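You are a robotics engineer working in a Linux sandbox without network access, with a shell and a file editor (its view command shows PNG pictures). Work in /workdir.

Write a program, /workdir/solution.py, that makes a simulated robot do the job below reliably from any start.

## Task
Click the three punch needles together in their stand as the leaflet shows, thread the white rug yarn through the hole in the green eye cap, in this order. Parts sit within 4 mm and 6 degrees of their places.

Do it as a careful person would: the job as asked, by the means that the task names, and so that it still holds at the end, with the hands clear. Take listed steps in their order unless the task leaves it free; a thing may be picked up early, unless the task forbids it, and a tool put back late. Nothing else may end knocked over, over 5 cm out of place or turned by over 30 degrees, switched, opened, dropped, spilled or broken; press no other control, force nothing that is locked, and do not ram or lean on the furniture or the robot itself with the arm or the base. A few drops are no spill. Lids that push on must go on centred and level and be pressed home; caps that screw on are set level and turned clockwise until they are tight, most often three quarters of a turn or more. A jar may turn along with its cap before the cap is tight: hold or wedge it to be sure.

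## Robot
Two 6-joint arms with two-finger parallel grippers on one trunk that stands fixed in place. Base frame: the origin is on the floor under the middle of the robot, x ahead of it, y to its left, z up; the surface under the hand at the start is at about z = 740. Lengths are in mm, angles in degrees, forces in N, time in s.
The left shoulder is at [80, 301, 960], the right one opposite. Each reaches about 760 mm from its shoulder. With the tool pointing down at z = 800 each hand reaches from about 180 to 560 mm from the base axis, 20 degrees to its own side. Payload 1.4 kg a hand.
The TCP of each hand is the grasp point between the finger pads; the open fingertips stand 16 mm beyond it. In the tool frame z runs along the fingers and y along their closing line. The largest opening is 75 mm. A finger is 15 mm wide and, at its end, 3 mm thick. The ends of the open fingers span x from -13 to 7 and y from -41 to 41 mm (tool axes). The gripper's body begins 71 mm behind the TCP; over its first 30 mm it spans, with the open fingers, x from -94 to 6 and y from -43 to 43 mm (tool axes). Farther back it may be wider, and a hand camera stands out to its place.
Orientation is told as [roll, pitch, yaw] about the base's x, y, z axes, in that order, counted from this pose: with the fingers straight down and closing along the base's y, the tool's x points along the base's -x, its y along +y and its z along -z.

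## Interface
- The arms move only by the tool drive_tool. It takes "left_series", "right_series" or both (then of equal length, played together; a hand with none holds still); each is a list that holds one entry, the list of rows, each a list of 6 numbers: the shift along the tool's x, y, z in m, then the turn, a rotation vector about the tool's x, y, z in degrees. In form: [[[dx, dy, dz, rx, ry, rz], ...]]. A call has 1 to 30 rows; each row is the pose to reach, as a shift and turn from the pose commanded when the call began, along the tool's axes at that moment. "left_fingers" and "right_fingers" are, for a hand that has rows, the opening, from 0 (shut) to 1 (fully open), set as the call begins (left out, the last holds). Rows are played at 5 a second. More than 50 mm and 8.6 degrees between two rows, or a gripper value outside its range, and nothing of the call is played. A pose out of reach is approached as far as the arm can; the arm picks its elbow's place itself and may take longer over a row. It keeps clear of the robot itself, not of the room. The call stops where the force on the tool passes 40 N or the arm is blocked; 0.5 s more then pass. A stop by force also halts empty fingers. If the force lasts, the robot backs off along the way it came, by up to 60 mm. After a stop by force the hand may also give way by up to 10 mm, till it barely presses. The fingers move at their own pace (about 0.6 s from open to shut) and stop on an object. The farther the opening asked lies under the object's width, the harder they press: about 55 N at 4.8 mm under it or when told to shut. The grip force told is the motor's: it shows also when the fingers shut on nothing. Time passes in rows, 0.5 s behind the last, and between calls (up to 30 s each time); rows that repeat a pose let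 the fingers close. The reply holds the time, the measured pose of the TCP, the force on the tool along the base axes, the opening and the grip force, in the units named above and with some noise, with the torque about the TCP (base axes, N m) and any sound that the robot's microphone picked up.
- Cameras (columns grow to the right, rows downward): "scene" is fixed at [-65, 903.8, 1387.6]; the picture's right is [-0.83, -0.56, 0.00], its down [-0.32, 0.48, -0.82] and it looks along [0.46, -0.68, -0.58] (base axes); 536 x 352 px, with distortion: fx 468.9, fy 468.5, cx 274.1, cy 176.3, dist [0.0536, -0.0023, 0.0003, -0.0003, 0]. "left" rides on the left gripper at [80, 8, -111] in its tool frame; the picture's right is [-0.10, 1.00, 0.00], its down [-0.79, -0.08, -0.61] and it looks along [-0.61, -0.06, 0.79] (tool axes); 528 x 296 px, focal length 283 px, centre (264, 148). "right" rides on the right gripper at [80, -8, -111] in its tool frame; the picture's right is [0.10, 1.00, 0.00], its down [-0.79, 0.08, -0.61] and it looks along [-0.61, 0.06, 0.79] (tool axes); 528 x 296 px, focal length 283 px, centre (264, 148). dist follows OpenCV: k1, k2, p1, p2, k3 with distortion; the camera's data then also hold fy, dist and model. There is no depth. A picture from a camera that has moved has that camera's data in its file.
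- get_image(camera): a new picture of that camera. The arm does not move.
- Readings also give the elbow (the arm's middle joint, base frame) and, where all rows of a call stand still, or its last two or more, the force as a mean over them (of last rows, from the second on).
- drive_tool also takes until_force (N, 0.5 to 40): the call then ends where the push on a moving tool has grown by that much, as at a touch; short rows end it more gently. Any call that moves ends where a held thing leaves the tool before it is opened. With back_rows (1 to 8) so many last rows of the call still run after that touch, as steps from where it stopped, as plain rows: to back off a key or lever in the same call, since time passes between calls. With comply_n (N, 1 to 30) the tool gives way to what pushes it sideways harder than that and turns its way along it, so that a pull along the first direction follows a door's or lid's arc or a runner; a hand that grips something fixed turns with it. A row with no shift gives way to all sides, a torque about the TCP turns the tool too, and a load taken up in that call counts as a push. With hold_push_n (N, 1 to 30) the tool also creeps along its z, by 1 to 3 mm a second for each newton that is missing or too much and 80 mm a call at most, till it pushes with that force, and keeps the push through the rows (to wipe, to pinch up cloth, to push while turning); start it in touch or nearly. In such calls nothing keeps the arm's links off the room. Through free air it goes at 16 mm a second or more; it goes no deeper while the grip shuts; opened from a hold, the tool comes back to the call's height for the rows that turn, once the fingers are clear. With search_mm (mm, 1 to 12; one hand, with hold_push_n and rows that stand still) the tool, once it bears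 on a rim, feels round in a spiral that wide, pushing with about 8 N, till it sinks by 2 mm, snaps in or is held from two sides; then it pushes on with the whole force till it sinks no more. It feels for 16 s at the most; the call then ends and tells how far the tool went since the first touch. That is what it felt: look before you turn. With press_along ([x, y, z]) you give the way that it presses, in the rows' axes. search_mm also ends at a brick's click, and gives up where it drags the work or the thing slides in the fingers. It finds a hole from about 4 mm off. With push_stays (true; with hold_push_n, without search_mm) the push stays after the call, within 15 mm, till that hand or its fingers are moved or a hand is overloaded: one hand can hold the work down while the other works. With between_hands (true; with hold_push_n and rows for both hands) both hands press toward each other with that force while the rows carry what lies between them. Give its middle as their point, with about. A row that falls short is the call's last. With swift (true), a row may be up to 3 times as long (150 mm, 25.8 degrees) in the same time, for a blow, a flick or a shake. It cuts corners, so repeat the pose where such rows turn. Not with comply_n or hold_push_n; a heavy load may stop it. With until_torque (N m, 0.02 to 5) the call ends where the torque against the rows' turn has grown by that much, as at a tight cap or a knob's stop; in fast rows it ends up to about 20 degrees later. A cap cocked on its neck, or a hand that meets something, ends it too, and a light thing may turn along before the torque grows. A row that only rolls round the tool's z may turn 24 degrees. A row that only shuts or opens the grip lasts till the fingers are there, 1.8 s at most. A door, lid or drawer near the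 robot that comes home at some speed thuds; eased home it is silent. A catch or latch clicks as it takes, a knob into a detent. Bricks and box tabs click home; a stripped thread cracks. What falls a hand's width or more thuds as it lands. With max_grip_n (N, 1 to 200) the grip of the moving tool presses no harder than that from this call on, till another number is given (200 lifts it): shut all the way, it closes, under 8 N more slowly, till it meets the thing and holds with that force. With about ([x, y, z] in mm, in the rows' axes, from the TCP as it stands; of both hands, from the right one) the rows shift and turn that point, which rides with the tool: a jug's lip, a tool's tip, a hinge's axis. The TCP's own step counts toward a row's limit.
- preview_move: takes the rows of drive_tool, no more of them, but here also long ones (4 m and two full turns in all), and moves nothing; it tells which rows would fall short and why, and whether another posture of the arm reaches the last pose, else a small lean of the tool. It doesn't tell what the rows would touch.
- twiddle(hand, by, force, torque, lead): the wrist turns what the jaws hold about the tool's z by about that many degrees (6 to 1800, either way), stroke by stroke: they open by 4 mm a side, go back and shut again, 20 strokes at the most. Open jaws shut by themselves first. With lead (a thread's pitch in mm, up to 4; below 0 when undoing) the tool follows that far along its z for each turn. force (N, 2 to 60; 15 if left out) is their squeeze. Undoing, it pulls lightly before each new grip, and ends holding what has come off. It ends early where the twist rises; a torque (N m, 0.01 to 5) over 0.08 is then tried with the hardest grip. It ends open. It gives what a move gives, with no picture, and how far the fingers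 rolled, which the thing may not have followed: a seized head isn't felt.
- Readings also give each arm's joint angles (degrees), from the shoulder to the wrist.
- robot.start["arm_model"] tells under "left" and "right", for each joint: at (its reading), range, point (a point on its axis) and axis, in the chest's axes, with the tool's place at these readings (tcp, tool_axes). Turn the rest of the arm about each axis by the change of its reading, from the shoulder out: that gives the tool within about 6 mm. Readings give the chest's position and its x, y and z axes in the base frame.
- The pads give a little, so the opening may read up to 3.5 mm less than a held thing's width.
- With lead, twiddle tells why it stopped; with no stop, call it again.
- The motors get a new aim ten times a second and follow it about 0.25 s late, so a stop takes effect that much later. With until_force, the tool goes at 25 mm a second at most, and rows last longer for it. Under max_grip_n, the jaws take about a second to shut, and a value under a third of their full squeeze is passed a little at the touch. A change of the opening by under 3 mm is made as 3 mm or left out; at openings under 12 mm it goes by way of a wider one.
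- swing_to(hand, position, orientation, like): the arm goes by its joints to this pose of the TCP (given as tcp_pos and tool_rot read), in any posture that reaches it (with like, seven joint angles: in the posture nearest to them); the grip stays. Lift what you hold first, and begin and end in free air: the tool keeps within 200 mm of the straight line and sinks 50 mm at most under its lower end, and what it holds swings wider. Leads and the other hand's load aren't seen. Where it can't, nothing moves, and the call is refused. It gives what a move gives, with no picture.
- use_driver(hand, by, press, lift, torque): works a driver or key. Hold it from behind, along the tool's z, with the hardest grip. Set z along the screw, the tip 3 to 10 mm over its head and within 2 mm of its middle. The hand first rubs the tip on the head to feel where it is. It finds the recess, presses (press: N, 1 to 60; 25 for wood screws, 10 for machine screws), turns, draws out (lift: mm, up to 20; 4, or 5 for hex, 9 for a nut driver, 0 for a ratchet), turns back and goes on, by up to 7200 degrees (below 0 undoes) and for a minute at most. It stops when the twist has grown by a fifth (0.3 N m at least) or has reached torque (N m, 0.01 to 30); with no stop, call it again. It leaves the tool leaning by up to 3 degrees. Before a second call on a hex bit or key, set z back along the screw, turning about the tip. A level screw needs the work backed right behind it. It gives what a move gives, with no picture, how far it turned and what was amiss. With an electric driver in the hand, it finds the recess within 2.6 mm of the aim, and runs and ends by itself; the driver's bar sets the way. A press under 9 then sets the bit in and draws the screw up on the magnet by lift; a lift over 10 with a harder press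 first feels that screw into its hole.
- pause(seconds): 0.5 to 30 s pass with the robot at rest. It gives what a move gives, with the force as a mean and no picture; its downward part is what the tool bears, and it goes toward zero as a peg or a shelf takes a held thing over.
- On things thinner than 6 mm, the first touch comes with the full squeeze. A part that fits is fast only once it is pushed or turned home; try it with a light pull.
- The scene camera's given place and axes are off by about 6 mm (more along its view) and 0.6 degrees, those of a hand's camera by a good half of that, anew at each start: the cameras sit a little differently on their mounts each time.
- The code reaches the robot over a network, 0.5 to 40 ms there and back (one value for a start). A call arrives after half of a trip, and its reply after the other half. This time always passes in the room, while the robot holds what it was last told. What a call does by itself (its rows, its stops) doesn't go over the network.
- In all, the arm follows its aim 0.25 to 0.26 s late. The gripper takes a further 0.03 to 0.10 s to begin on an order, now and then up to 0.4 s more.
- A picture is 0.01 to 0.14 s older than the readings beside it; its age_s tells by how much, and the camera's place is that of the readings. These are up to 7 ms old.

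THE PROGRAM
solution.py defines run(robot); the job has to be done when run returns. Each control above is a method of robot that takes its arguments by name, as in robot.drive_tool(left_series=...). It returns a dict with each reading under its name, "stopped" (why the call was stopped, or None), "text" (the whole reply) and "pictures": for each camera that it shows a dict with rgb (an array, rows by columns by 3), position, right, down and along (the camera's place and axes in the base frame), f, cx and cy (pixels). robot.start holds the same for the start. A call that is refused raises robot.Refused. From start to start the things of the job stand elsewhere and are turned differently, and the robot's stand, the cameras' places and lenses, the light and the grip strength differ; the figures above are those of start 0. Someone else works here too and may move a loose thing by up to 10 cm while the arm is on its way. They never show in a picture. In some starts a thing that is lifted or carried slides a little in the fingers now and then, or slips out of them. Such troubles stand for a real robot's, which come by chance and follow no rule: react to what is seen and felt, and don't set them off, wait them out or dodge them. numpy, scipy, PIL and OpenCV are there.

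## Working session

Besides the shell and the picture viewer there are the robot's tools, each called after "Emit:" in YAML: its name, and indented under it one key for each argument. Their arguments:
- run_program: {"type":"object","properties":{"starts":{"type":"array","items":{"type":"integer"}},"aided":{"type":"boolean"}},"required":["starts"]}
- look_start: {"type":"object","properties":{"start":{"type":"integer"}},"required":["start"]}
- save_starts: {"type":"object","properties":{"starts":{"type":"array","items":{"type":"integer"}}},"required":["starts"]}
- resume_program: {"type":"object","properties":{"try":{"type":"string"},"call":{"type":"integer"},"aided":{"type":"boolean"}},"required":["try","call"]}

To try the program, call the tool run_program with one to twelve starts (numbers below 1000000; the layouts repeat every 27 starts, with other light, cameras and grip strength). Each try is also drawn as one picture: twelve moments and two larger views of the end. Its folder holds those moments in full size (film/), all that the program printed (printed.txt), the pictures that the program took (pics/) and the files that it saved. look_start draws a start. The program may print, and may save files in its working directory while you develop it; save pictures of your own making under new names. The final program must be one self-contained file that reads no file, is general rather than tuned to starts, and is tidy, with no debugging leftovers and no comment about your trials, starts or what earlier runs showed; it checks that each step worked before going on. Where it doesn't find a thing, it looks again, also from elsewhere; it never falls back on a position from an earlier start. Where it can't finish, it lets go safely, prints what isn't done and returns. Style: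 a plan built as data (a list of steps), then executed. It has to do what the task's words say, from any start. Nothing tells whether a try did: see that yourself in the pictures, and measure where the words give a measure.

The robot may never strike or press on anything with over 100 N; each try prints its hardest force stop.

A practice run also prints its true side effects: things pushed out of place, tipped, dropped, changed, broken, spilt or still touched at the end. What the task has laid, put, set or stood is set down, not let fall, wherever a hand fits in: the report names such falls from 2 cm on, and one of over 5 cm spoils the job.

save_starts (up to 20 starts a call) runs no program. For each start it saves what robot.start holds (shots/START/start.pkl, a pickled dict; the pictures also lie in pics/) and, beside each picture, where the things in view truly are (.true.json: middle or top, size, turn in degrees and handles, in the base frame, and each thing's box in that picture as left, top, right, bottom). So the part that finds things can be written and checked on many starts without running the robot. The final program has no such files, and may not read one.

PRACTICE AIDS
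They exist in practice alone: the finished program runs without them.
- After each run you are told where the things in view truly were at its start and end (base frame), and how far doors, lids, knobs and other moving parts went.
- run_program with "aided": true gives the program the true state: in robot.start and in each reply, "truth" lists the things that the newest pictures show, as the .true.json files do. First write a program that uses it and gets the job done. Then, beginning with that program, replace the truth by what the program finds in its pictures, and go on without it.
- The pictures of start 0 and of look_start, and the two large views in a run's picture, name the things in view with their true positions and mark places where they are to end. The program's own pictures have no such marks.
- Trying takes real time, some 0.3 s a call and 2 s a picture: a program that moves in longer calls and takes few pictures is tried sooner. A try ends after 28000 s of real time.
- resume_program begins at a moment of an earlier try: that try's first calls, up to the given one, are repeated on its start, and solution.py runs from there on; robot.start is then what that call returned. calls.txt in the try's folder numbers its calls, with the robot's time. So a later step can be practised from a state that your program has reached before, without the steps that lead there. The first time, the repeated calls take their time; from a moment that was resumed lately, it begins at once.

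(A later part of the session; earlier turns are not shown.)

```bash
cd /workdir && cat src/pd*.py src/p2*.py dev/full.py dev/trace.py
```

```text
# ---------------------------------------------------------------- the plan


@dataclass
class Step:
    words: str
    action: callable
    subject: str = None  # when this is undone, so is the step
    arguments: tuple = ()
    stage: str = ""  # within a stage, the steps on one subject need not wait for those on another
    vital: bool = True  # the later steps cannot do without it
    tries: int = 6
    failures: int = 0
    done: bool = False


def finish(cell):
    for hand in HANDS:
        cell.park(hand)


def make_plan(cell):
    """The leaflet's steps, each for the three needles, the hardest to get at first; then the yarn."""
    def remoteness(colour):
        return carry(cell.place("stand"), [*HOLES[colour], 0])[0] + 40 * (colour == "blue")

    def squaring(name, subject, stage=""):
        return Step(f"turn the eye of the {name} across the stand", square_eye, subject, (name,), stage, vital=False, tries=2)

    plan, colours = [Step("find the stand", find_stand, "stand")], sorted(COLOURS, key=remoteness, reverse=True)
    for kind in KINDS:
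        if kind == "handle":
            loose = [(f"{colours[k]} handle", colours[:k]) for k in (1, 2)] + [(f"{colour} cap", colours) for colour in colours]
            plan += [Step(f"lay the {name} handy", make_handy, None, (name, before), vital=False, tries=2) for name, before in loose]
        for name in (f"{colour} {kind}" for colour in colours):
            plan.append(Step(f"put the {name} in its place", set_in_place, name, (name,), kind))
            if kind != "point":
                plan.append(Step(f"click the {name} home", click, name, (name,), kind, vital=False, tries=4))
            if kind == "cap":
                plan.append(squaring(name, name, kind))
    return plan + [Step("take the end of the yarn", take_yarn, "yarn"),
                   Step("push the yarn into the green eye", feed_yarn, "yarn"),
                   Step("draw the yarn through the green eye", draw_yarn, "yarn"),
                   *(squaring(f"{colour} cap", "yarn") for colour in COLOURS),
                   Step("see that the yarn stays in the green eye", check_yarn, "yarn"),
                   Step("take the hands away", finish)]


def put_aside(cell, name):
    """Lay a held part down wherever it can be taken again."""
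    hand = cell.parent(name)
    check_hold(cell, name)
    places, scores = relay_places(cell, name, seat_table(cell, name))
    for height in (0, 5, 12):
        score, place = plan_laying(cell, hand, name, cell.belief.relative(name), 0, shifted(places, height * UP), scores)
        if score > 0:
            return lay_down(cell, name, place)
    raise Trouble(f"there is no place to lay the {name}")


def back_off(cell, hand):
    """Lift a hand out from among the things; an empty one close to the other arm goes the way that parts them most."""
    arm, other = cell.arms[hand], cell.arm_shapes(OTHER[hand])
    ways = np.array([HOVER * UP, HOVER / 3 * UP])
    if cell.is_empty(hand) and clearance(*cell.arm_balls(hand, arm.q, cell.hand_balls(hand)), other).min() < 40:
        ways = unit(cell.rng.normal(size=(150, 3)) + 0.5 * UP) * HOVER
        q = arm.joints_for(shifted(arm.tool, np.array([0.15, 0.5, 1])[:, None, None] * ways))
        ways = ways[np.argsort(-np.nan_to_num(cell.room(hand, q, cell.obstacles(hand), reach=60).sum(0), nan=-999))]
    elif pos(arm.tool)[2] > STAND_TOP + 150:
        return
    for way in ways[joint_room(arm.joints_for(shifted(arm.tool, ways))) > 0][:1]:
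        arm.slide(shifted(arm.tool, way), pace=8)


def clear_hand(cell, hand):
    """Leave a hand empty and out of the way, with what it held laid down."""
    arm = cell.arms[hand]
    if cell.is_empty(hand):
        if np.abs(arm.q - PARK).max() < 3:
            return
        if arm.opening == 0 and arm.gap > 2:
            arm.set_fingers(arm.gap + 16)
    elif cell.yarn_hand == hand:
        if cell.threaded is not None:
            return leave_yarn(cell)
        if norm(carry(arm.tool, cell.held) - pos(eye_of(cell))).min() < 10:
            arm.slide(arm.tool @ at(*(cell.held[0] - cell.held[-1])), pace=5)
    back_off(cell, hand)
    for name in cell.held_by(hand):
        put_aside(cell, name)
    if cell.yarn_hand == hand:
        lay_yarn(cell)
    cell.park(hand)


def recover(cell):
    """Clear both hands, trying again where that goes wrong itself."""
    for hand in sorted(HANDS, key=cell.is_empty, reverse=True) * 3:
        try:
            clear_hand(cell, hand)
        except (Trouble, cell.robot.Refused) as trouble:
            print(f"While clearing the {hand} hand: {trouble}")


def next_step(plan):
    """The first step that is not done; one that has failed twice lets the others of its stage go first."""
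    waiting = [step for step in plan if not step.done and (step.vital or step.failures < step.tries)]
    ready = [step for k, step in enumerate(waiting) if k == 0 or step.stage and step.stage == waiting[0].stage
             and all(earlier.subject != step.subject for earlier in waiting[:k])]
    return min(ready, key=lambda step: step.failures // 2, default=None)


def execute(cell, plan):
    """Do the steps, until none is left or a vital one keeps failing; tells whether none is left."""
    while step := next_step(plan):
        if step.failures >= step.tries:
            return False
        try:
            if step.failures and step.action is set_in_place:
                check_support(cell, step.subject)
            step.action(cell, *step.arguments)
            step.done = True
        except (Trouble, cell.robot.Refused) as trouble:
            print(f"Could not {step.words}: {trouble}")
            step.failures += 1
            recover(cell)
            undone = ["yarn", *(name for name in PARTS if not cell.is_seated(name))] + ["stand"] * (cell.stand_misses > 0)
            for other in plan:
                other.done &= other.subject not in undone
    return True


def run(robot):
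    cell = Cell(robot)
    plan = [Step("look the table over", survey)]
    if execute(cell, plan):
        plan += make_plan(cell)
        execute(cell, plan)
    for step in plan:
        if not step.done:
            print(f"Not done: {step.words}")
# ---------------------------------------------------------------- clearance

@dataclass
class Box:
    place: np.ndarray
    size: np.ndarray

    def distance(self, points):
        d = np.abs((points - pos(self.place)) @ rot(self.place)) - np.asarray(self.size) / 2
        return norm(np.maximum(d, 0)) + np.minimum(d.max(-1), 0)

    def bounds(self):
        return pos(self.place), norm(np.asarray(self.size)) / 2

    def hides(self, eyes, points):
        """Whether it stands between each of some eyes and each of some points."""
        eyes, points = carry(inverse(self.place), eyes)[:, None], carry(inverse(self.place), points)
        near, far = ((side * self.size - eyes) / (points - eyes + 1e-9) for side in (-0.5, 0.5))
        return np.minimum(near, far).max(-1) < np.minimum(np.maximum(near, far).min(-1), 1)


@dataclass
class Rod:
    start: np.ndarray
    end: np.ndarray
    radius: float

    def distance(self, points):
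        along = self.end - self.start
        t = np.clip((points - self.start) @ along / max(along @ along, 1e-9), 0, 1)
        return norm(points - self.start - t[..., None] * along) - self.radius

    def bounds(self):
        return (self.start + self.end) / 2, norm(self.end - self.start) / 2 + self.radius


@dataclass
class Lathe:
    """A stack of cylinders (low, high, radius) about the z of its place."""
    place: np.ndarray
    stages: np.ndarray

    def distance(self, points):
        local = (points - pos(self.place)) @ rot(self.place)
        low, high, radius = self.stages.T
        out = np.hypot(local[..., :1], local[..., 1:2]) - radius
        along = np.maximum(low - local[..., 2:], local[..., 2:] - high)
        return (np.hypot(np.maximum(out, 0), np.maximum(along, 0)) + np.minimum(np.maximum(out, along), 0)).min(-1)

    def bounds(self):
        return pos(self.place), math.hypot(np.abs(self.stages[:, :2]).max(), self.stages[:, 2].max())


FINGER_SECTIONS = (  # z, least and greatest x, thickness
    (15.2, -8.3, 5.8, 2.6), (9, -12.5, 6.3, 3.4), (1, -18, 6.8, 4.4), (-7, -23, 7.3, 5.4), (-15, -28, 7.6, 6.5),
    (-26, -36, 7.6, 11.3), (-40, -46, 7.6, 17.3), (-52, -66, 7.6, 22), (-62, -94, 7.6, 23))


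def gripper_balls(hand, gap):
    """Balls (x, y, z, radius) that outline the gripper in its tool frame."""
    balls = []
    for z, back, front, thick in FINGER_SECTIONS:
        for x in np.linspace(back, front, 2 + int((front - back) / (10 if z > -20 else 20))):
            balls += [(x, s * (gap / 2 + y), z, 0) for s in (-1, 1) for y in (0, thick)]
    for x, y in itertools.product((-82, -57, -31, -6), (-31, -10, 10, 31)):
        balls += [(x, y, -74, 13), (x, y, -88, 13)]
    balls += [(-44, 0, z, 31) for z in (-115, -145, -175)]
    balls += [(x, 8 * SIDE[hand], -115, 7) for x in (0, 20, 40, 60)]
    balls += [(88, 8 * SIDE[hand], -121, 22)]
    return np.array(balls, float)


def link_balls(hand, q):
    """Centres and radii of balls that outline the arm's links, from the wrist to the shoulder."""
    shoulder, elbow, pitch, wrist, link, _ = arm_chain(hand, q)
    centres = [wrist + spin(link, [x, 0, 0]) for x in (45.0, 75.0)] + [wrist, (wrist + pitch) / 2, pitch]
    centres += [pitch + f * (elbow - pitch) for f in (0.2, 0.4, 0.6, 0.8, 1)]
    centres += [shoulder + f * (elbow - shoulder) for f in (0.75, 0.5)]
    return np.stack(centres, -2), np.array([42.0, 42, 38, 38, 46, 42, 42, 44, 50, 60, 45, 45])


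def arm_shapes(hand, q, tool, gap):
    """An arm as an obstacle to the other one."""
    shoulder, elbow, pitch, wrist, link, _ = arm_chain(hand, q)
    camera = carry(tool, [88, 8 * SIDE[hand], -121])
    return [Rod(shoulder, elbow, 55), Rod(elbow, pitch, 56), Rod(pitch, wrist, 46),
            Rod(wrist, wrist + spin(link, [70.0, 0, 0]), 46), Rod(wrist, carry(tool, [-44, 0, -120]), 33),
            Rod(carry(tool, [-20, 0, -115]), camera, 8), Rod(camera, camera, 22)] + finger_boxes(tool, gap)


def finger_boxes(tool, gap):
    boxes = [Box(tool @ at(-44, 0, -80), np.array([100, max(86, gap + 46), 38]))]
    for (z0, *_), (z1, back, front, thick) in zip(FINGER_SECTIONS, FINGER_SECTIONS[1:]):
        size = np.array([front - back, gap + 2 * thick, z0 - z1])
        boxes.append(Box(tool @ at((back + front) / 2, 0, (z0 + z1) / 2), size))
    return boxes


TRUNK = [Box(at(z=817), np.array([320.0, 870, 66])), Rod(np.array([-45.0, 0, 850]), np.array([-45.0, 0, 1600]), 35),
         *(Rod(arm_base(hand) - 120 * UP, arm_base(hand), 50) for hand in HANDS)]


def clearance(points, radii, obstacles, reach=60.0):
    """Distance of each ball to the obstacles, up to reach."""
    flat = points.reshape(-1, 3)
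    room, sizes = np.full(len(flat), float(reach)), np.resize(radii, len(flat))
    squares = np.sum(flat**2, -1)
    for shape in obstacles:
        centre, size = shape.bounds()
        near = squares - 2 * flat @ centre + centre @ centre < (size + reach + sizes) ** 2
        if near.any():
            room[near] = np.minimum(room[near], shape.distance(flat[near]) - sizes[near])
    return room.reshape(points.shape[:-1])


def body_room(hand, q, balls):
    """How far an arm with these balls at its hand stays from the robot's trunk and its own upper arm."""
    shoulder, elbow, *_, tool = arm_chain(hand, q)
    links, radii = link_balls(hand, q)
    balls = balls[(balls[:, 3] > 0) | (np.arange(len(balls)) % 5 == 0)]
    points, radii = np.concatenate([carry(tool, balls[:, :3]), links[..., :-2, :]], -2), np.append(balls[:, 3], radii[:-2])
    way, along = (points - shoulder[..., None, :])[..., :-6, :], unit(elbow - shoulder)[..., None, :]
    beside = norm(way - np.clip(np.sum(way * along, -1, keepdims=True), 0, UPPER_ARM) * along) - radii[:-6] - 55
    return np.minimum(clearance(points, radii, TRUNK, 45).min(-1), beside.min(-1))
def show_line(cell,pics,lines,tag,centre):
    ims=[]
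    for p in pics:
        u=np.round(np.clip(p.project(centre),0,p.size)).astype(int);h=int(np.clip(55*p.f[0]/norm(p.local(centre)),30,130));s=270/(2*h)
        im=cv2.copyMakeBorder(p.rgb.clip(0,255).astype(np.uint8)[...,::-1],300,300,300,300,0)
        im=cv2.resize(im[u[1]+300-h:u[1]+300+h,u[0]+300-h:u[0]+300+h],(270,270),interpolation=cv2.INTER_CUBIC)
        for P,c in zip(lines,((0,0,255),(255,0,0))):
            for v in p.project(P[::2]): cv2.circle(im,tuple(int(x) for x in np.round(np.clip((v-u+h+.5)*s-.5,-999,999))),1,c,-1)
        ims.append(im)
    SHOT[0]+=1;cv2.imwrite(f'y{SHOT[0]:03d}_{tag}.jpg',np.hstack(ims))
CELL=[None]
def yarn_truth(cell):
    t=truth_of(cell,'white rug yarn');c=truth_of(cell,'green cap')
    return '' if not(t and c) else f"capyaw {c['yaw']:.0f} tip {np.round(np.array(t['corners'][2])-c['centre'])}" if 'corners' in t else ''
def instrument():
    g=globals()
    trace_all([n for n in ['survey','locate','confirm_part','note_parts','read_eye','close_on','pick','lay_down','seat','check_place','make_handy','set_in_place','click','plan_press','square_eye','eye_error','find_yarn','pinch_yarn','lay_yarn','take_yarn','feed_yarn','draw_yarn','leave_yarn','hanging_end','recover','put_aside','find_stand','check_yarn','check_support','shove_block','make_room'] if n in g])
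    def after(name,fn):
        old=g[name]
        def new(*a,**k):
            r=old(*a,**k);fn(r,*a);return r
        g[name]=new
    ind=lambda *a:log('  '*DEPTH[0],*a)
    def held(r,cell,pics,*a):
        L=carry(cell.arms[cell.yarn_hand].tool,r);show_line(cell,pics,[L],'held',L[len(L)//2])
        ind(f'held {SHOT[0]} {length_of(r):.0f}mm',r[[0,len(r)//2,-1]].round(1).tolist(),'in eye frame',carry(inverse(eye_of(cell)),L[[0,-1]]).round(1).tolist(),yarn_truth(cell))
    after('held_end',held)
    def through(r,cell,pics):
        show_line(cell,pics,r or [],'through',pos(eye_of(cell)))
        ind(f'through {SHOT[0]}',r and [(round(length_of(x)),carry(inverse(eye_of(cell)),x[-1]).round().tolist()) for x in r],yarn_truth(cell))
    after('through_eye',through)
    after('plan_feed',lambda r,cell,hand,held:ind('feed',hand,round(r[0],2),None if r[1] is None else ('out' if r[1]@eye_of(cell)[:3,0]>0 else 'in',round(angle_between(r[2][:,2],-UP)))))
    after('plan_take',lambda r,cell,hand,far:ind('take',hand,round(r[0],2),carry(inverse(eye_of(cell))@r[1],YARN_PAD).round()))
    after('plan_pull',lambda r,cell,hand,w:ind('pull',hand,round(w),carry(inverse(eye_of(cell))@r,YARN_PAD).round()))
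    after('plan_pinch',lambda r,*a:r.score>0 and ind('pinch',r.hand,r.out,r.side,r.angles.round(),round(r.score,2)))
    after('eye_error',lambda r,cell,n:ind('eye error',round(r,1)))
    after('best_direct',lambda r,*a:ind('direct',r.hand,r.pitch,r.roll,round(r.score,2)))
    after('find_yarn',lambda r,cell:ind('yarn end',cell.yarn[0].round(),'dir',round(bearing(cell.yarn[0]-point_along(cell.yarn,40))),'len',round(length_of(cell.yarn))))
    cal=g['calibrate']
    def calibrate(cell,pics):
        keep=[dict(p.__dict__,rgb=p.rgb.astype(np.float16),maps={}) for p in pics];pickle.dump(keep,open('survey.pkl','wb'));del keep
        cal(cell,pics);log('known',len(cell.known()),'missing',set(THINGS)-set(cell.known()),'furniture',list(cell.furniture),np.round(getattr(cell,'fits',0),2),'yarn',None if cell.yarn is None else (cell.yarn[0].round(),round(length_of(cell.yarn))))
    g['calibrate']=calibrate
    def stepped(fn):
        def call(cell,*a):
            checkpoint(cell,f'{cell.robot.n:04d}',[(s.words,s.done,s.failures) for s in PLANNED[0]]);return fn(cell,*a)
        return call
    for n in ('make_handy','set_in_place','click','square_eye','take_yarn','feed_yarn','draw_yarn','check_yarn'): g[n]=stepped(g[n])
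    ex=g['execute']
    def execute(cell,plan): PLANNED[0]=plan;CELL[0]=cell;return ex(cell,plan)
    g['execute']=execute
PLANNED=[[]];real_run=run
def print(*a):
    if not a[0].startswith('Not done'): log('PRINT',*a)
def resume_point(robot):
    import glob
    best=[]
    for d in RESUMES:
        times={int(l.split()[0]):float(l.split()[1]) for l in open(f'/workdir/runs/{d}/calls.txt') if l[0].isdigit()}
        best+=[(abs(times.get(int(f[-8:-4]),-99)-robot.start['time']),f) for f in glob.glob(f'/workdir/runs/{d}/ck_*.pkl')]
    log('resume',min(best));return min(best)[1]
def run(robot):
    import builtins
    robot=Recorder(robot);instrument();t=time.process_time();robot.last=robot.start
    try:
        if robot.start['time']>1:
            path=resume_point(robot);cell,done=restore(robot,path)
            old=not hasattr(cell,'clicked')
            if old:
                first=pickle.load(open(path[:path.rindex('/')]+'/rec.pkl','rb'))[2]['pictures']
                cell.__dict__.update(held=None,threaded=None,pinch=None,yarn_hand=None,clicked={n for n in PARTS if cell.is_seated(n)},gains={h:white_balance(Picture(first[h],h).rgb) for h in HANDS})
            plan=[Step("look the table over",survey,done=True)]+make_plan(cell)
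            if old:
                for s in plan: s.done=s.subject!='yarn' and s.action is not finish
            else:
                for s,(w,d,f) in zip(plan,done): s.done=d and w==s.words
            FIX(cell,plan);execute(cell,plan)
        else: real_run(robot)
    except Exception: log(traceback.format_exc());builtins.print(traceback.format_exc()[-300:])
    left=[s.words for s in PLANNED[0] if not s.done]
    msg=f'END calls {robot.n} cpu {time.process_time()-t:.0f} fails {sum(s.failures for s in PLANNED[0])} left {len(left)} {left[:1]}';log(msg);builtins.print(msg)
RESUMES=['035_start26','035_start20','035_start8','035_start16']
def FIX(cell,plan): pass
def truth_of(cell,name):
    for t in getattr(cell.robot,'last',{}).get('truth',[]) or []:
        if t['name']==tname(name): return t
import copy
LOOKS=[None]
def keep_look(cell,B,p,n):
    if LOOKS[0] is None: LOOKS[0]=open('looks.pkl','wb')
    q=copy.copy(p);q.rgb=p.rgb.astype(np.float16);q.maps={};q.found={}
    Pick(LOOKS[0]).dump((SHOT[0]+1,n,B,q,cell.furniture,{h:a.gap for h,a in cell.arms.items()},cell.robot.last.get('truth')));LOOKS[0].flush()
DEPTH=[0];FOCUS=['']
def traced(fn,show=True):
    def call(*a,**k):
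        args=[x for x in a if isinstance(x,(str,Grasp))];cell=a[0]
        if args and args[0] in THINGS: FOCUS[0]=args[0]
        log('  '*DEPTH[0]+f'>{fn.__name__}',*[f'{x.hand} p{x.pitch} r{x.roll:.0f} s{x.score:.2f} w{x.grip.width} o{x.grip.opening:.0f} d{x.grip.depth} k{x.grip.skew}' if isinstance(x,Grasp) else x for x in args],f'[call {cell.robot.n}]');DEPTH[0]+=1
        try: r=fn(*a,**k)
        except Trouble as e: log('  '*DEPTH[0]+'TROUBLE',e);raise
        finally: DEPTH[0]-=1
        if isinstance(r,Grasp): log('  '*DEPTH[0]+' ->',f'{r.hand} p{r.pitch} r{r.roll:.0f} s{r.score:.2f}')
        return r
    return call
def trace_all(names):
    for n in names: globals()[n]=traced(globals()[n])
    look=Cell.look
    def new_look(cell,hand,*a,**k):
        n=FOCUS[0];before=cell.place(n) if n in cell.known() else None
        B=copy.deepcopy(cell.belief);p=look(cell,hand,*a,**k);keep_look(cell,B,p,n);shot(cell,p,n.replace(' ','_'));msg=''
        if before is not None:
            t=truth_of(cell,n);ts=truth_of(cell,'stand')
            if ts: GAUGE[0]=centre_of('stand',cell.place('stand'))-ts['centre']
            P=cell.place(n);s=p.found.get(n)
            msg=f"{n}: {'%d/%d'%(s.hits,s.looked) if s else '-'} moved {norm(pos(P)-pos(before)):.1f}"
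            if t: msg+=f" err {np.round(centre_of(n,P)-GAUGE[0]-t['centre'],1)} tilt {angle_between(P[:3,2],UP):.0f}/{t['tilt']} yaw {t['yaw']:.0f} z {t['centre'][2]:.0f}"
        log('  '*DEPTH[0]+f'look {SHOT[0]} {hand[0]} found {len(p.found)} missed {p.missed}',msg);return p
    Cell.look=new_look
    lean=Arm.lean
    def new_lean(arm,force,goal,point):
        try: lean(arm,force,goal,point)
        finally: log('  '*DEPTH[0]+f'lean {force} f',arm.force.round(1),'is',(-arm.miss(goal,point)).round(1),'lead',(arm.aim-arm.motor).round(1),'snaps',arm.snaps)
    Arm.lean=new_lean
    creep=Arm.creep
    def new_creep(arm,goal,point=(0,0,0),*a,**k):
        q=arm.q;creep(arm,goal,point,*a,**k)
        if VERBOSE[0]: log('  '*DEPTH[0]+'creep',(-arm.miss(goal,point)).round(1),'f',arm.force.round(1),'dq',(arm.q-q).round(1))
    Arm.creep=new_creep
    fingers=Arm.set_fingers
    def new_fingers(arm,opening,**k):
        fingers(arm,opening,**k);log('  '*DEPTH[0]+f'fingers {arm.hand[0]} {opening} -> {arm.gap} f',arm.force.round(1))
    Arm.set_fingers=new_fingers
GAUGE=[np.zeros(3)];VERBOSE=[False]
```

```bash
cd /workdir && cat dev/hlib.py && tail -40 dev/new_trace.py && cat dev/t_pinches.py dev/t_shove.py && ls dev
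```

```text
from ck import *
def held_cases(path='/workdir/v/held.pkl'):
    out=[]
    for d,kind,ks,hand,B,furn,arms,pics,tip,l in Un(open(path,'rb')).load():
        c=Cell.__new__(Cell);c.belief=B;c.furniture=furn;c.arms={};c.rng=np.random.default_rng(0);c.yarn_hand=hand;c.pinch=Pinch(hand,38,1,np.zeros(3),1)
        for h,(q,gap) in arms.items():
            a=FakeArm();a.q=q;a.gap=gap;a.tool=B.tool(h,q);c.arms[h]=a
        out.append(dict(d=d,kind=kind,ks=ks,hand=hand,cell=c,pics=pics,tip=tip,log=l))
    return out
import copy
def pics_of(case):
    ps=[copy.copy(p) for p in case['pics']]
    for p in ps: p.rgb=p.rgb.astype(np.float32);p.maps={}
    if case['kind']=='pinch': ps[0].place=ps[1].place
    return ps
def patch_of(p,im,centre,mm=45,size=200):
    u=np.round(np.clip(p.project(centre),0,p.size)).astype(int);h=int(np.clip(mm*p.f[0]/norm(p.local(centre)),25,130))
    if im.ndim==2: im=np.dstack([im*255]*3)
    im=cv2.copyMakeBorder(im.clip(0,255).astype(np.uint8)[...,::-1],300,300,300,300,0)
    out=cv2.resize(im[u[1]+300-h:u[1]+300+h,u[0]+300-h:u[0]+300+h],(size,size),interpolation=cv2.INTER_CUBIC)
    return out,lambda P:np.round(np.clip((p.project(P)-u+h+.5)*size/(2*h)-.5,-999,999)).astype(int)
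def sheet(ims,cols,path='/workdir/v/m.png'):
    ims=list(ims)
    while len(ims)%cols: ims.append(0*ims[0])
    cv2.imwrite(path,np.vstack([np.hstack(ims[i:i+cols]) for i in range(0,len(ims),cols)]))
        gains = YARN_STEP * (value(tips, ways) - TH) - costs
        totals, dips = totals[parents] + gains, np.maximum(dips[parents] - gains, 0) * (length > shortest)
        order = np.argsort(-totals)[:4000]
        order = order[(dips[order] < 3) & (norm(paths[parents[order], :-4] - tips[order, None]) > 8).all(-1)]
        keep = order[np.sort(np.unique(np.round(np.hstack([tips / 0.9, ways / 0.3])[order]), True, axis=0)[1])[:600]]
        paths, totals, dips = np.hstack([paths[parents[keep]], tips[keep, None]]), totals[keep], dips[keep]
        best = max([best, *zip(totals[:1] - 99 * max(shortest - length, 0), paths[:1])], key=lambda offer: offer[0])
        ways = np.einsum("nij,bj->nbi", frame_along(ways[keep]), bends).reshape(-1, 3)
        parents, costs = np.repeat(np.arange(len(keep)), len(bends)), np.tile((angles / 45) ** 2, len(keep))
    return best[1]
TH=float(os.environ.get('TH',0.4))
def held_end(cell, pictures, flat, lengths):
    tool = cell.arms[cell.yarn_hand].tool
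    root = tool @ yarn_root(cell.pinch.angles[1])
    seen = agreement(cell, pictures, carry(root, [15, 0, 0]))
    def value(points, ways):
        return seen(points, ways) - flat * ((points - pos(root)) @ rot(root)[:, 2] / 5) ** 2
    starts, off = patch(pos(root), rot(root)[:, 0], 3)
    line = trace_yarn(value, starts, 0.15 * off**2, rot(root)[:, 0], 45, *lengths)
    return carry(inverse(tool), line), (seen(line[1:], unit(np.diff(line, axis=0))).mean() if len(line) > 1 else 0)
if __name__=='__main__':
    C=held_cases();ims=[];kind=sys.argv[1];a,b,st=(int(x) for x in sys.argv[2:5]);L0=36;n=-1
    for i,c in enumerate(C):
        cell=c['cell'];tool=cell.arms[c['hand']].tool
        if c['kind']!=kind: continue
        n+=1
        if n not in range(a,b,st) or len(c['pics'])<2: continue
        ps=pics_of(c);t=time.time()
        if kind=='pinch': r,q=held_end(cell,ps,True,(0,68));ps=ps[1:]
        else:
            p=[x for x in C[:i] if x['kind']=='pinch'][-1];L0=length_of(held_end(p['cell'],pics_of(p),True,(0,68))[0]);t=time.time()
            r,q=held_end(cell,ps,False,(0.9*L0,1.15*L0) if os.environ.get('FIXED','1')=='1' else (0,68))
        print(n,c['d'][4:],c['ks'][0],len(ps),f'L0 {L0:.0f} L {length_of(r):.0f} q {q:.2f}',r[-1].round(),None if c['tip'] is None else (c['tip']-r[-1]).round(),f'{time.time()-t:.1f}s')
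        row=[]
        for p in ps[:3]:
            im,px=patch_of(p,p.rgb,carry(tool,[25,0,18]),40,180)
            for v in px(carry(tool,r[::-2])): cv2.circle(im,tuple(map(int,v)),1,(0,0,255),-1)
            row.append(im)
        cv2.putText(row[0],f"{n}",(3,14),0,.5,(255,0,0),2);ims+=row+[0*row[0]]*((3-len(row))*(kind=='feed'))
    sheet(ims,9)
from hlib import *
def done_cell(s):
    c=pickle.load(open(f'/workdir/v/cell_{s}.pkl','rb'))
    for a in c.arms.values(): a.motor=PARK.copy();a.belief=c.belief;a.gap=0
    for n in PARTS: c.belief.put(n,seat_on_support(n),(.1,)*6,support_of(n))
    return c
def one(s):
    c=done_cell(s);out=f'{s:2d} end {c.yarn[0,:2].round()} dir {bearing(c.yarn[0]-point_along(c.yarn,45)):.0f} eye {pos(eye_of(c))[:2].round()}'
    for h in HANDS:
        f=plan_feed(c,h,STRAIGHT_END);out+=f' | {h[0]} feed {f[0]:.2f}'
        for lim in ([10,13,12],[25,20,19],[40,32,19]):
            p=plan_pinch(c,h,38,1,np.array(lim));out+=f' {p.score:.2f}'
        out+=str(p.angles.round()) if p.score else ''
    return out
if __name__=='__main__':
    from multiprocessing import Pool
    print('\n'.join(Pool(2).map(one,sorted(int(f[16:-4]) for f in glob.glob('/workdir/v/cell_*.pkl')),1)))
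from t_why import *
def cases():
  for d,k,n in (('035_start10',68,'blue point'),('035_start14',23,'green point'),('035_start1',70,'blue point'),('035_start1',83,'blue point')):
    for kk,nn,cell,p,T in looks(d):
        if kk==k+1: break
    c=ck(d,9999);c.belief=cell.belief;c.furniture=cell.furniture;c.clicked=set()
    for a in c.arms.values(): a.motor=PARK.copy();a.belief=c.belief;a.bumps=[]
    yield d,c,n
say=lambda g:f'{g[0].score:.2f} {g[0].hand[0]} w{g[0].grip.width} d{g[0].grip.depth} k{g[0].grip.skew} p{g[0].pitch}' if g else '---'
if __name__=='__main__':
  for d,c,n in cases():
    b=c.furniture['point block'][0];print(d,n,say(pick_grasps(c,n)),[(m,pos(c.place(m))[:2].round().tolist()) for m in c.known() if norm(pos(c.place(m))-pos(b.place))<150])
    for v in ((40,0),(-40,0),(0,40),(0,-40)):
        c.furniture['point block']=[Box(b.place@at(*v,0),b.size)];t=time.time()
        print('   ',spin(rot(b.place),[*v,0]).round(),say(pick_grasps(c,n)),round(time.time()-t,1))
    c.furniture['point block']=[];print('    none',say(pick_grasps(c,n)))
band.py
body.py
cal1.py
cal2.py
cal3.py
cal4.py
cal5.py
cal6.py
cal7.py
calib.py
calls.py
ck.py
crops.py
ed.py
exp1.py
exp2.py
exp3.py
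exp4.py
exp5.py
exp6.py
fake.py
fine.py
fine2.py
fine3.py
fine4.py
full.py
hlib.py
load.py
looks.py
mk_held.py
new_strands.py
new_trace.py
push.py
rec.py
stiff.py
stiff2.py
survey.py
synth.py
t_a.py
t_aim.py
t_b.py
t_bev.py
t_bev2.py
t_block.py
t_body.py
t_c.py
t_cast.py
t_cast2.py
t_confirm.py
t_confirm2.py
t_confirm3.py
t_d.py
t_e.py
t_evid.py
t_eye.py
t_eye2.py
t_eye3.py
t_eyes.py
t_eyeviews.py
t_feed.py
t_feed2.py
t_feed3.py
t_feeds.py
t_find.py
t_furn.py
t_green.py
t_lead.py
t_leaf.py
t_meet.py
t_miss.py
t_miss2.py
t_mosaic.py
t_mount.py
t_mount2.py
t_pinch.py
t_pinches.py
t_plan.py
t_reach.py
t_roll.py
t_roll2.py
t_roll3.py
t_roll4.py
t_shove.py
t_spot.py
t_trace.py
t_why.py
t_why2.py
t_y2.py
t_yarn.py
t_z.py
trace.py
x_play.py
ylib.py
ymont.py
```

```bash
cd /workdir && cat dev/ck.py | head -60 && cat dev/mk_held.py && cat dev/ymont.py
```

```text
from looks import *
import glob,plot,os
def ck(d,n=None):
    fs=sorted(glob.glob(f'/workdir/runs/{d}/ck_*.pkl'));f=fs[0] if n is None else [x for x in fs if int(x[-8:-4])<=n][-1]
    return Un(open(f,'rb')).load()[1]
def plan_image(cell,pics,s=None):
    for p in pics: cell.situate(p)
    tot=w=0
    for p in pics:
        im,k=in_plan(p,p.rgb,TABLE+5);k=k**3;tot=tot+im*k[...,None];w=w+k[...,None]
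    im=cv2.resize((tot/(w+1e-9)).clip(0,255).astype(np.uint8)[...,::-1],None,fx=1.5,fy=1.5)
    px=lambda P:np.round(((np.asarray(P)[...,:2]-PLAN_CORNER)/PLAN_STEP+.5)*1.5).astype(np.int32)
    for n,shapes in list(cell.furniture.items())+[('stand',[cell.shape('stand')])]:
        for b in shapes:
            if isinstance(b,Box): cv2.polylines(im,[cv2.convexHull(px(carry(b.place,np.array(list(itertools.product((-.5,.5),repeat=3)))*b.size)))],True,{'leaflet':(255,0,0),'skein':(0,0,255),'point block':(0,160,0),'handle rest':(255,0,255)}.get(n,(0,255,255)),1)
    for n in cell.known():
        if n in PARTS: cv2.circle(im,tuple(px(pos(cell.place(n)))),9,(0,0,0),1)
    if cell.yarn is not None: cv2.polylines(im,[px(cell.yarn)],False,(0,0,255),1);cv2.circle(im,tuple(px(cell.yarn[0])),4,(255,0,0),1)
    im=np.ascontiguousarray(np.rot90(im[:,::1][::-1],1)[:, :])
    if s is not None: cv2.putText(im,str(s),(5,20),0,.7,(0,0,255),2)
    return im
def draw_boxes(cell,p,names=None,scale=1.5):
    im=cv2.resize(p.rgb.clip(0,255).astype(np.uint8)[...,::-1],None,fx=scale,fy=scale,interpolation=cv2.INTER_CUBIC)
    C=np.array(list(itertools.product((-.5,.5),repeat=3)))
    for n,shapes in cell.furniture.items():
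        if names and n not in names: continue
        for b in shapes:
            if not isinstance(b,Box): continue
            for a,c in itertools.combinations(C,2):
                if np.abs(a-c).sum()==1:
                    P=carry(b.place,np.linspace(a,c,80)*b.size);P=P[p.local(P)[:,2]>20]
                    for u in p.project(P): cv2.circle(im,tuple(int(x) for x in np.round(np.clip((u+.5)*scale-.5,-9999,9999))),1,{'leaflet':(255,0,0),'skein':(0,0,255),'point block':(0,160,0),'handle rest':(255,0,255)}.get(n,(0,255,255)),-1)
    return im
def edge_crop(cell,p,n,half=40,scale=4):
    T=cell.belief.place(n,p.postures);o=OTHER[p.camera]
    sh=[THINGS[x].shape(cell.belief.place(x,p.postures)) for x in cell.known() if x!=n]+cell.screens()+arm_shapes(o,p.postures[o],cell.arms[o].tool,cell.arms[o].gap)
    s=cell.sight(p,n,cell.belief.doubts(p,[n])[n],sh);T=p.place@s.relative;th=cell.thing(n)
    E=th.trace(p,T,2,sh);c=carry(T,th.middles().mean(0));u=np.round(p.project(c)).astype(int);im=crop(p,c,half,scale)
    px=lambda v:tuple(int(x) for x in np.round((v-u+half+.5)*scale-.5))
    own=[] if th.stages is None else [Lathe(T,th.stages+[.4,-.4,-.8])]
    for d in th.drums:
        P=carry(T,d.outline(carry(inverse(T),pos(p.place)))[0]);P=P[p.shows(P,3)];P=P[~hidden_by(sh+own,pos(p.place),P)]
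        for v in p.project(P): cv2.circle(im,px(v),1,(0,0,255),-1)
    for v,m in zip(p.project(carry(T,E.points)),E.misses(T)): cv2.circle(im,px(v),1,(0,255,0) if abs(m)<1.1 else (0,255,255),-1)
    cv2.putText(im,f'{s.hits}/{s.looked}',(3,14),0,.5,(255,255,255),1);return im
from ck import *
import re,copy
class Pk(pickle.Pickler):
    def persistent_id(self,o):
        if isinstance(o,type) and getattr(N,o.__name__,None) is o and o.__module__=='N': return 'class:'+o.__name__
def unwrap(rgb):
    rgb=rgb.copy()
    for c in range(3):
        o=np.delete(rgb,c,2).min(-1);rgb[...,c]+=256*((rgb[...,c]<40)&(o>135))
    return rgb
def events(d):
    out=[];seen=[];stage=None
    for l in open(f'/workdir/runs/{d}/log.txt'):
        if m:=re.match(r' *>(pinch_yarn|feed_yarn|draw_yarn|lay_yarn|take_over|beyond_eye|hanging_end|check_eye)',l): stage=m[1];seen=[]
        if m:=re.match(r' *look (\d+) (\w)',l): seen.append((int(m[1]),m[2]))
        if re.match(r' *(held|trace) ',l):
            if stage=='pinch_yarn': out.append(('pinch',[k for k,_ in seen[-2:]],l.strip()))
            elif stage=='feed_yarn':
                own=seen[0][1];i=max(j for j,(k,h) in enumerate(seen) if h==own)
                out.append(('feed',[k for k,_ in seen[i:]],l.strip()))
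    return out
if __name__=='__main__':
  cases=[]
  for d in sys.argv[2:]:
    E=events(d);want={k for e in E for k in e[1]};got={}
    if not E: continue
    for k,n,cell,p,T in looks(d):
        if k in want:
            p.place=p.after;p.maps={}
            if d.startswith('037'): p.rgb=unwrap(p.rgb)
            elif d<'037': p.rgb=p.rgb*white_balance(Picture(next(records(d))[2]['pictures'][p.camera],p.camera).rgb).astype(np.float32)
            p.rgb=p.rgb.astype(np.float16);got[k]=p,T
            for kind,ks,l in E:
                if ks[-1]==k:
                    hand=got[ks[0]][0].camera
                    TT={};[TT.update(got[j][1]) for j in ks]
                    tip=None
                    if 'white rug yarn' in TT and 'corners' in TT['white rug yarn']:
                        g=centre_of('green cap',cell.place(EYED))-TT['green eye cap']['centre'] if 'green eye cap' in TT else 0
                        tip=carry(inverse(cell.arms[hand].tool),np.array(TT['white rug yarn']['corners'][2])+g)
                    cases.append((d,kind,ks,hand,cell.belief,cell.furniture,{h:(a.q,a.gap) for h,a in cell.arms.items()},[got[j][0] for j in ks],tip,l))
                    print(d,kind,ks,hand,None if tip is None else tip.round(),l[:70])
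  Pk(open(sys.argv[1],'wb')).dump(cases)
import sys,glob,cv2,numpy as np
d=sys.argv[1];ks=[int(x) for x in sys.argv[2:]]
ims=[]
for f in sorted(glob.glob(f'/workdir/runs/{d}/y[0-9]*.jpg')):
    k=int(f.split('/')[-1][1:4])
    if ks and k not in ks: continue
    im=cv2.imread(f);cv2.putText(im,str(k),(3,18),0,.6,(0,0,255),2);ims.append(im)
W=max(1620,max(i.shape[1] for i in ims));rows=[];row=[]
for im in ims:
    if sum(i.shape[1]+6 for i in row)+im.shape[1]>W: rows.append(row);row=[]
    row.append(im)
rows.append(row)
out=np.zeros((276*len(rows),W+30,3),np.uint8)
for r,row in enumerate(rows):
    x=0
    for im in row: out[276*r:276*r+270,x:x+im.shape[1]]=im;x+=im.shape[1]+6
cv2.imwrite('/workdir/v/m.png',out)
```

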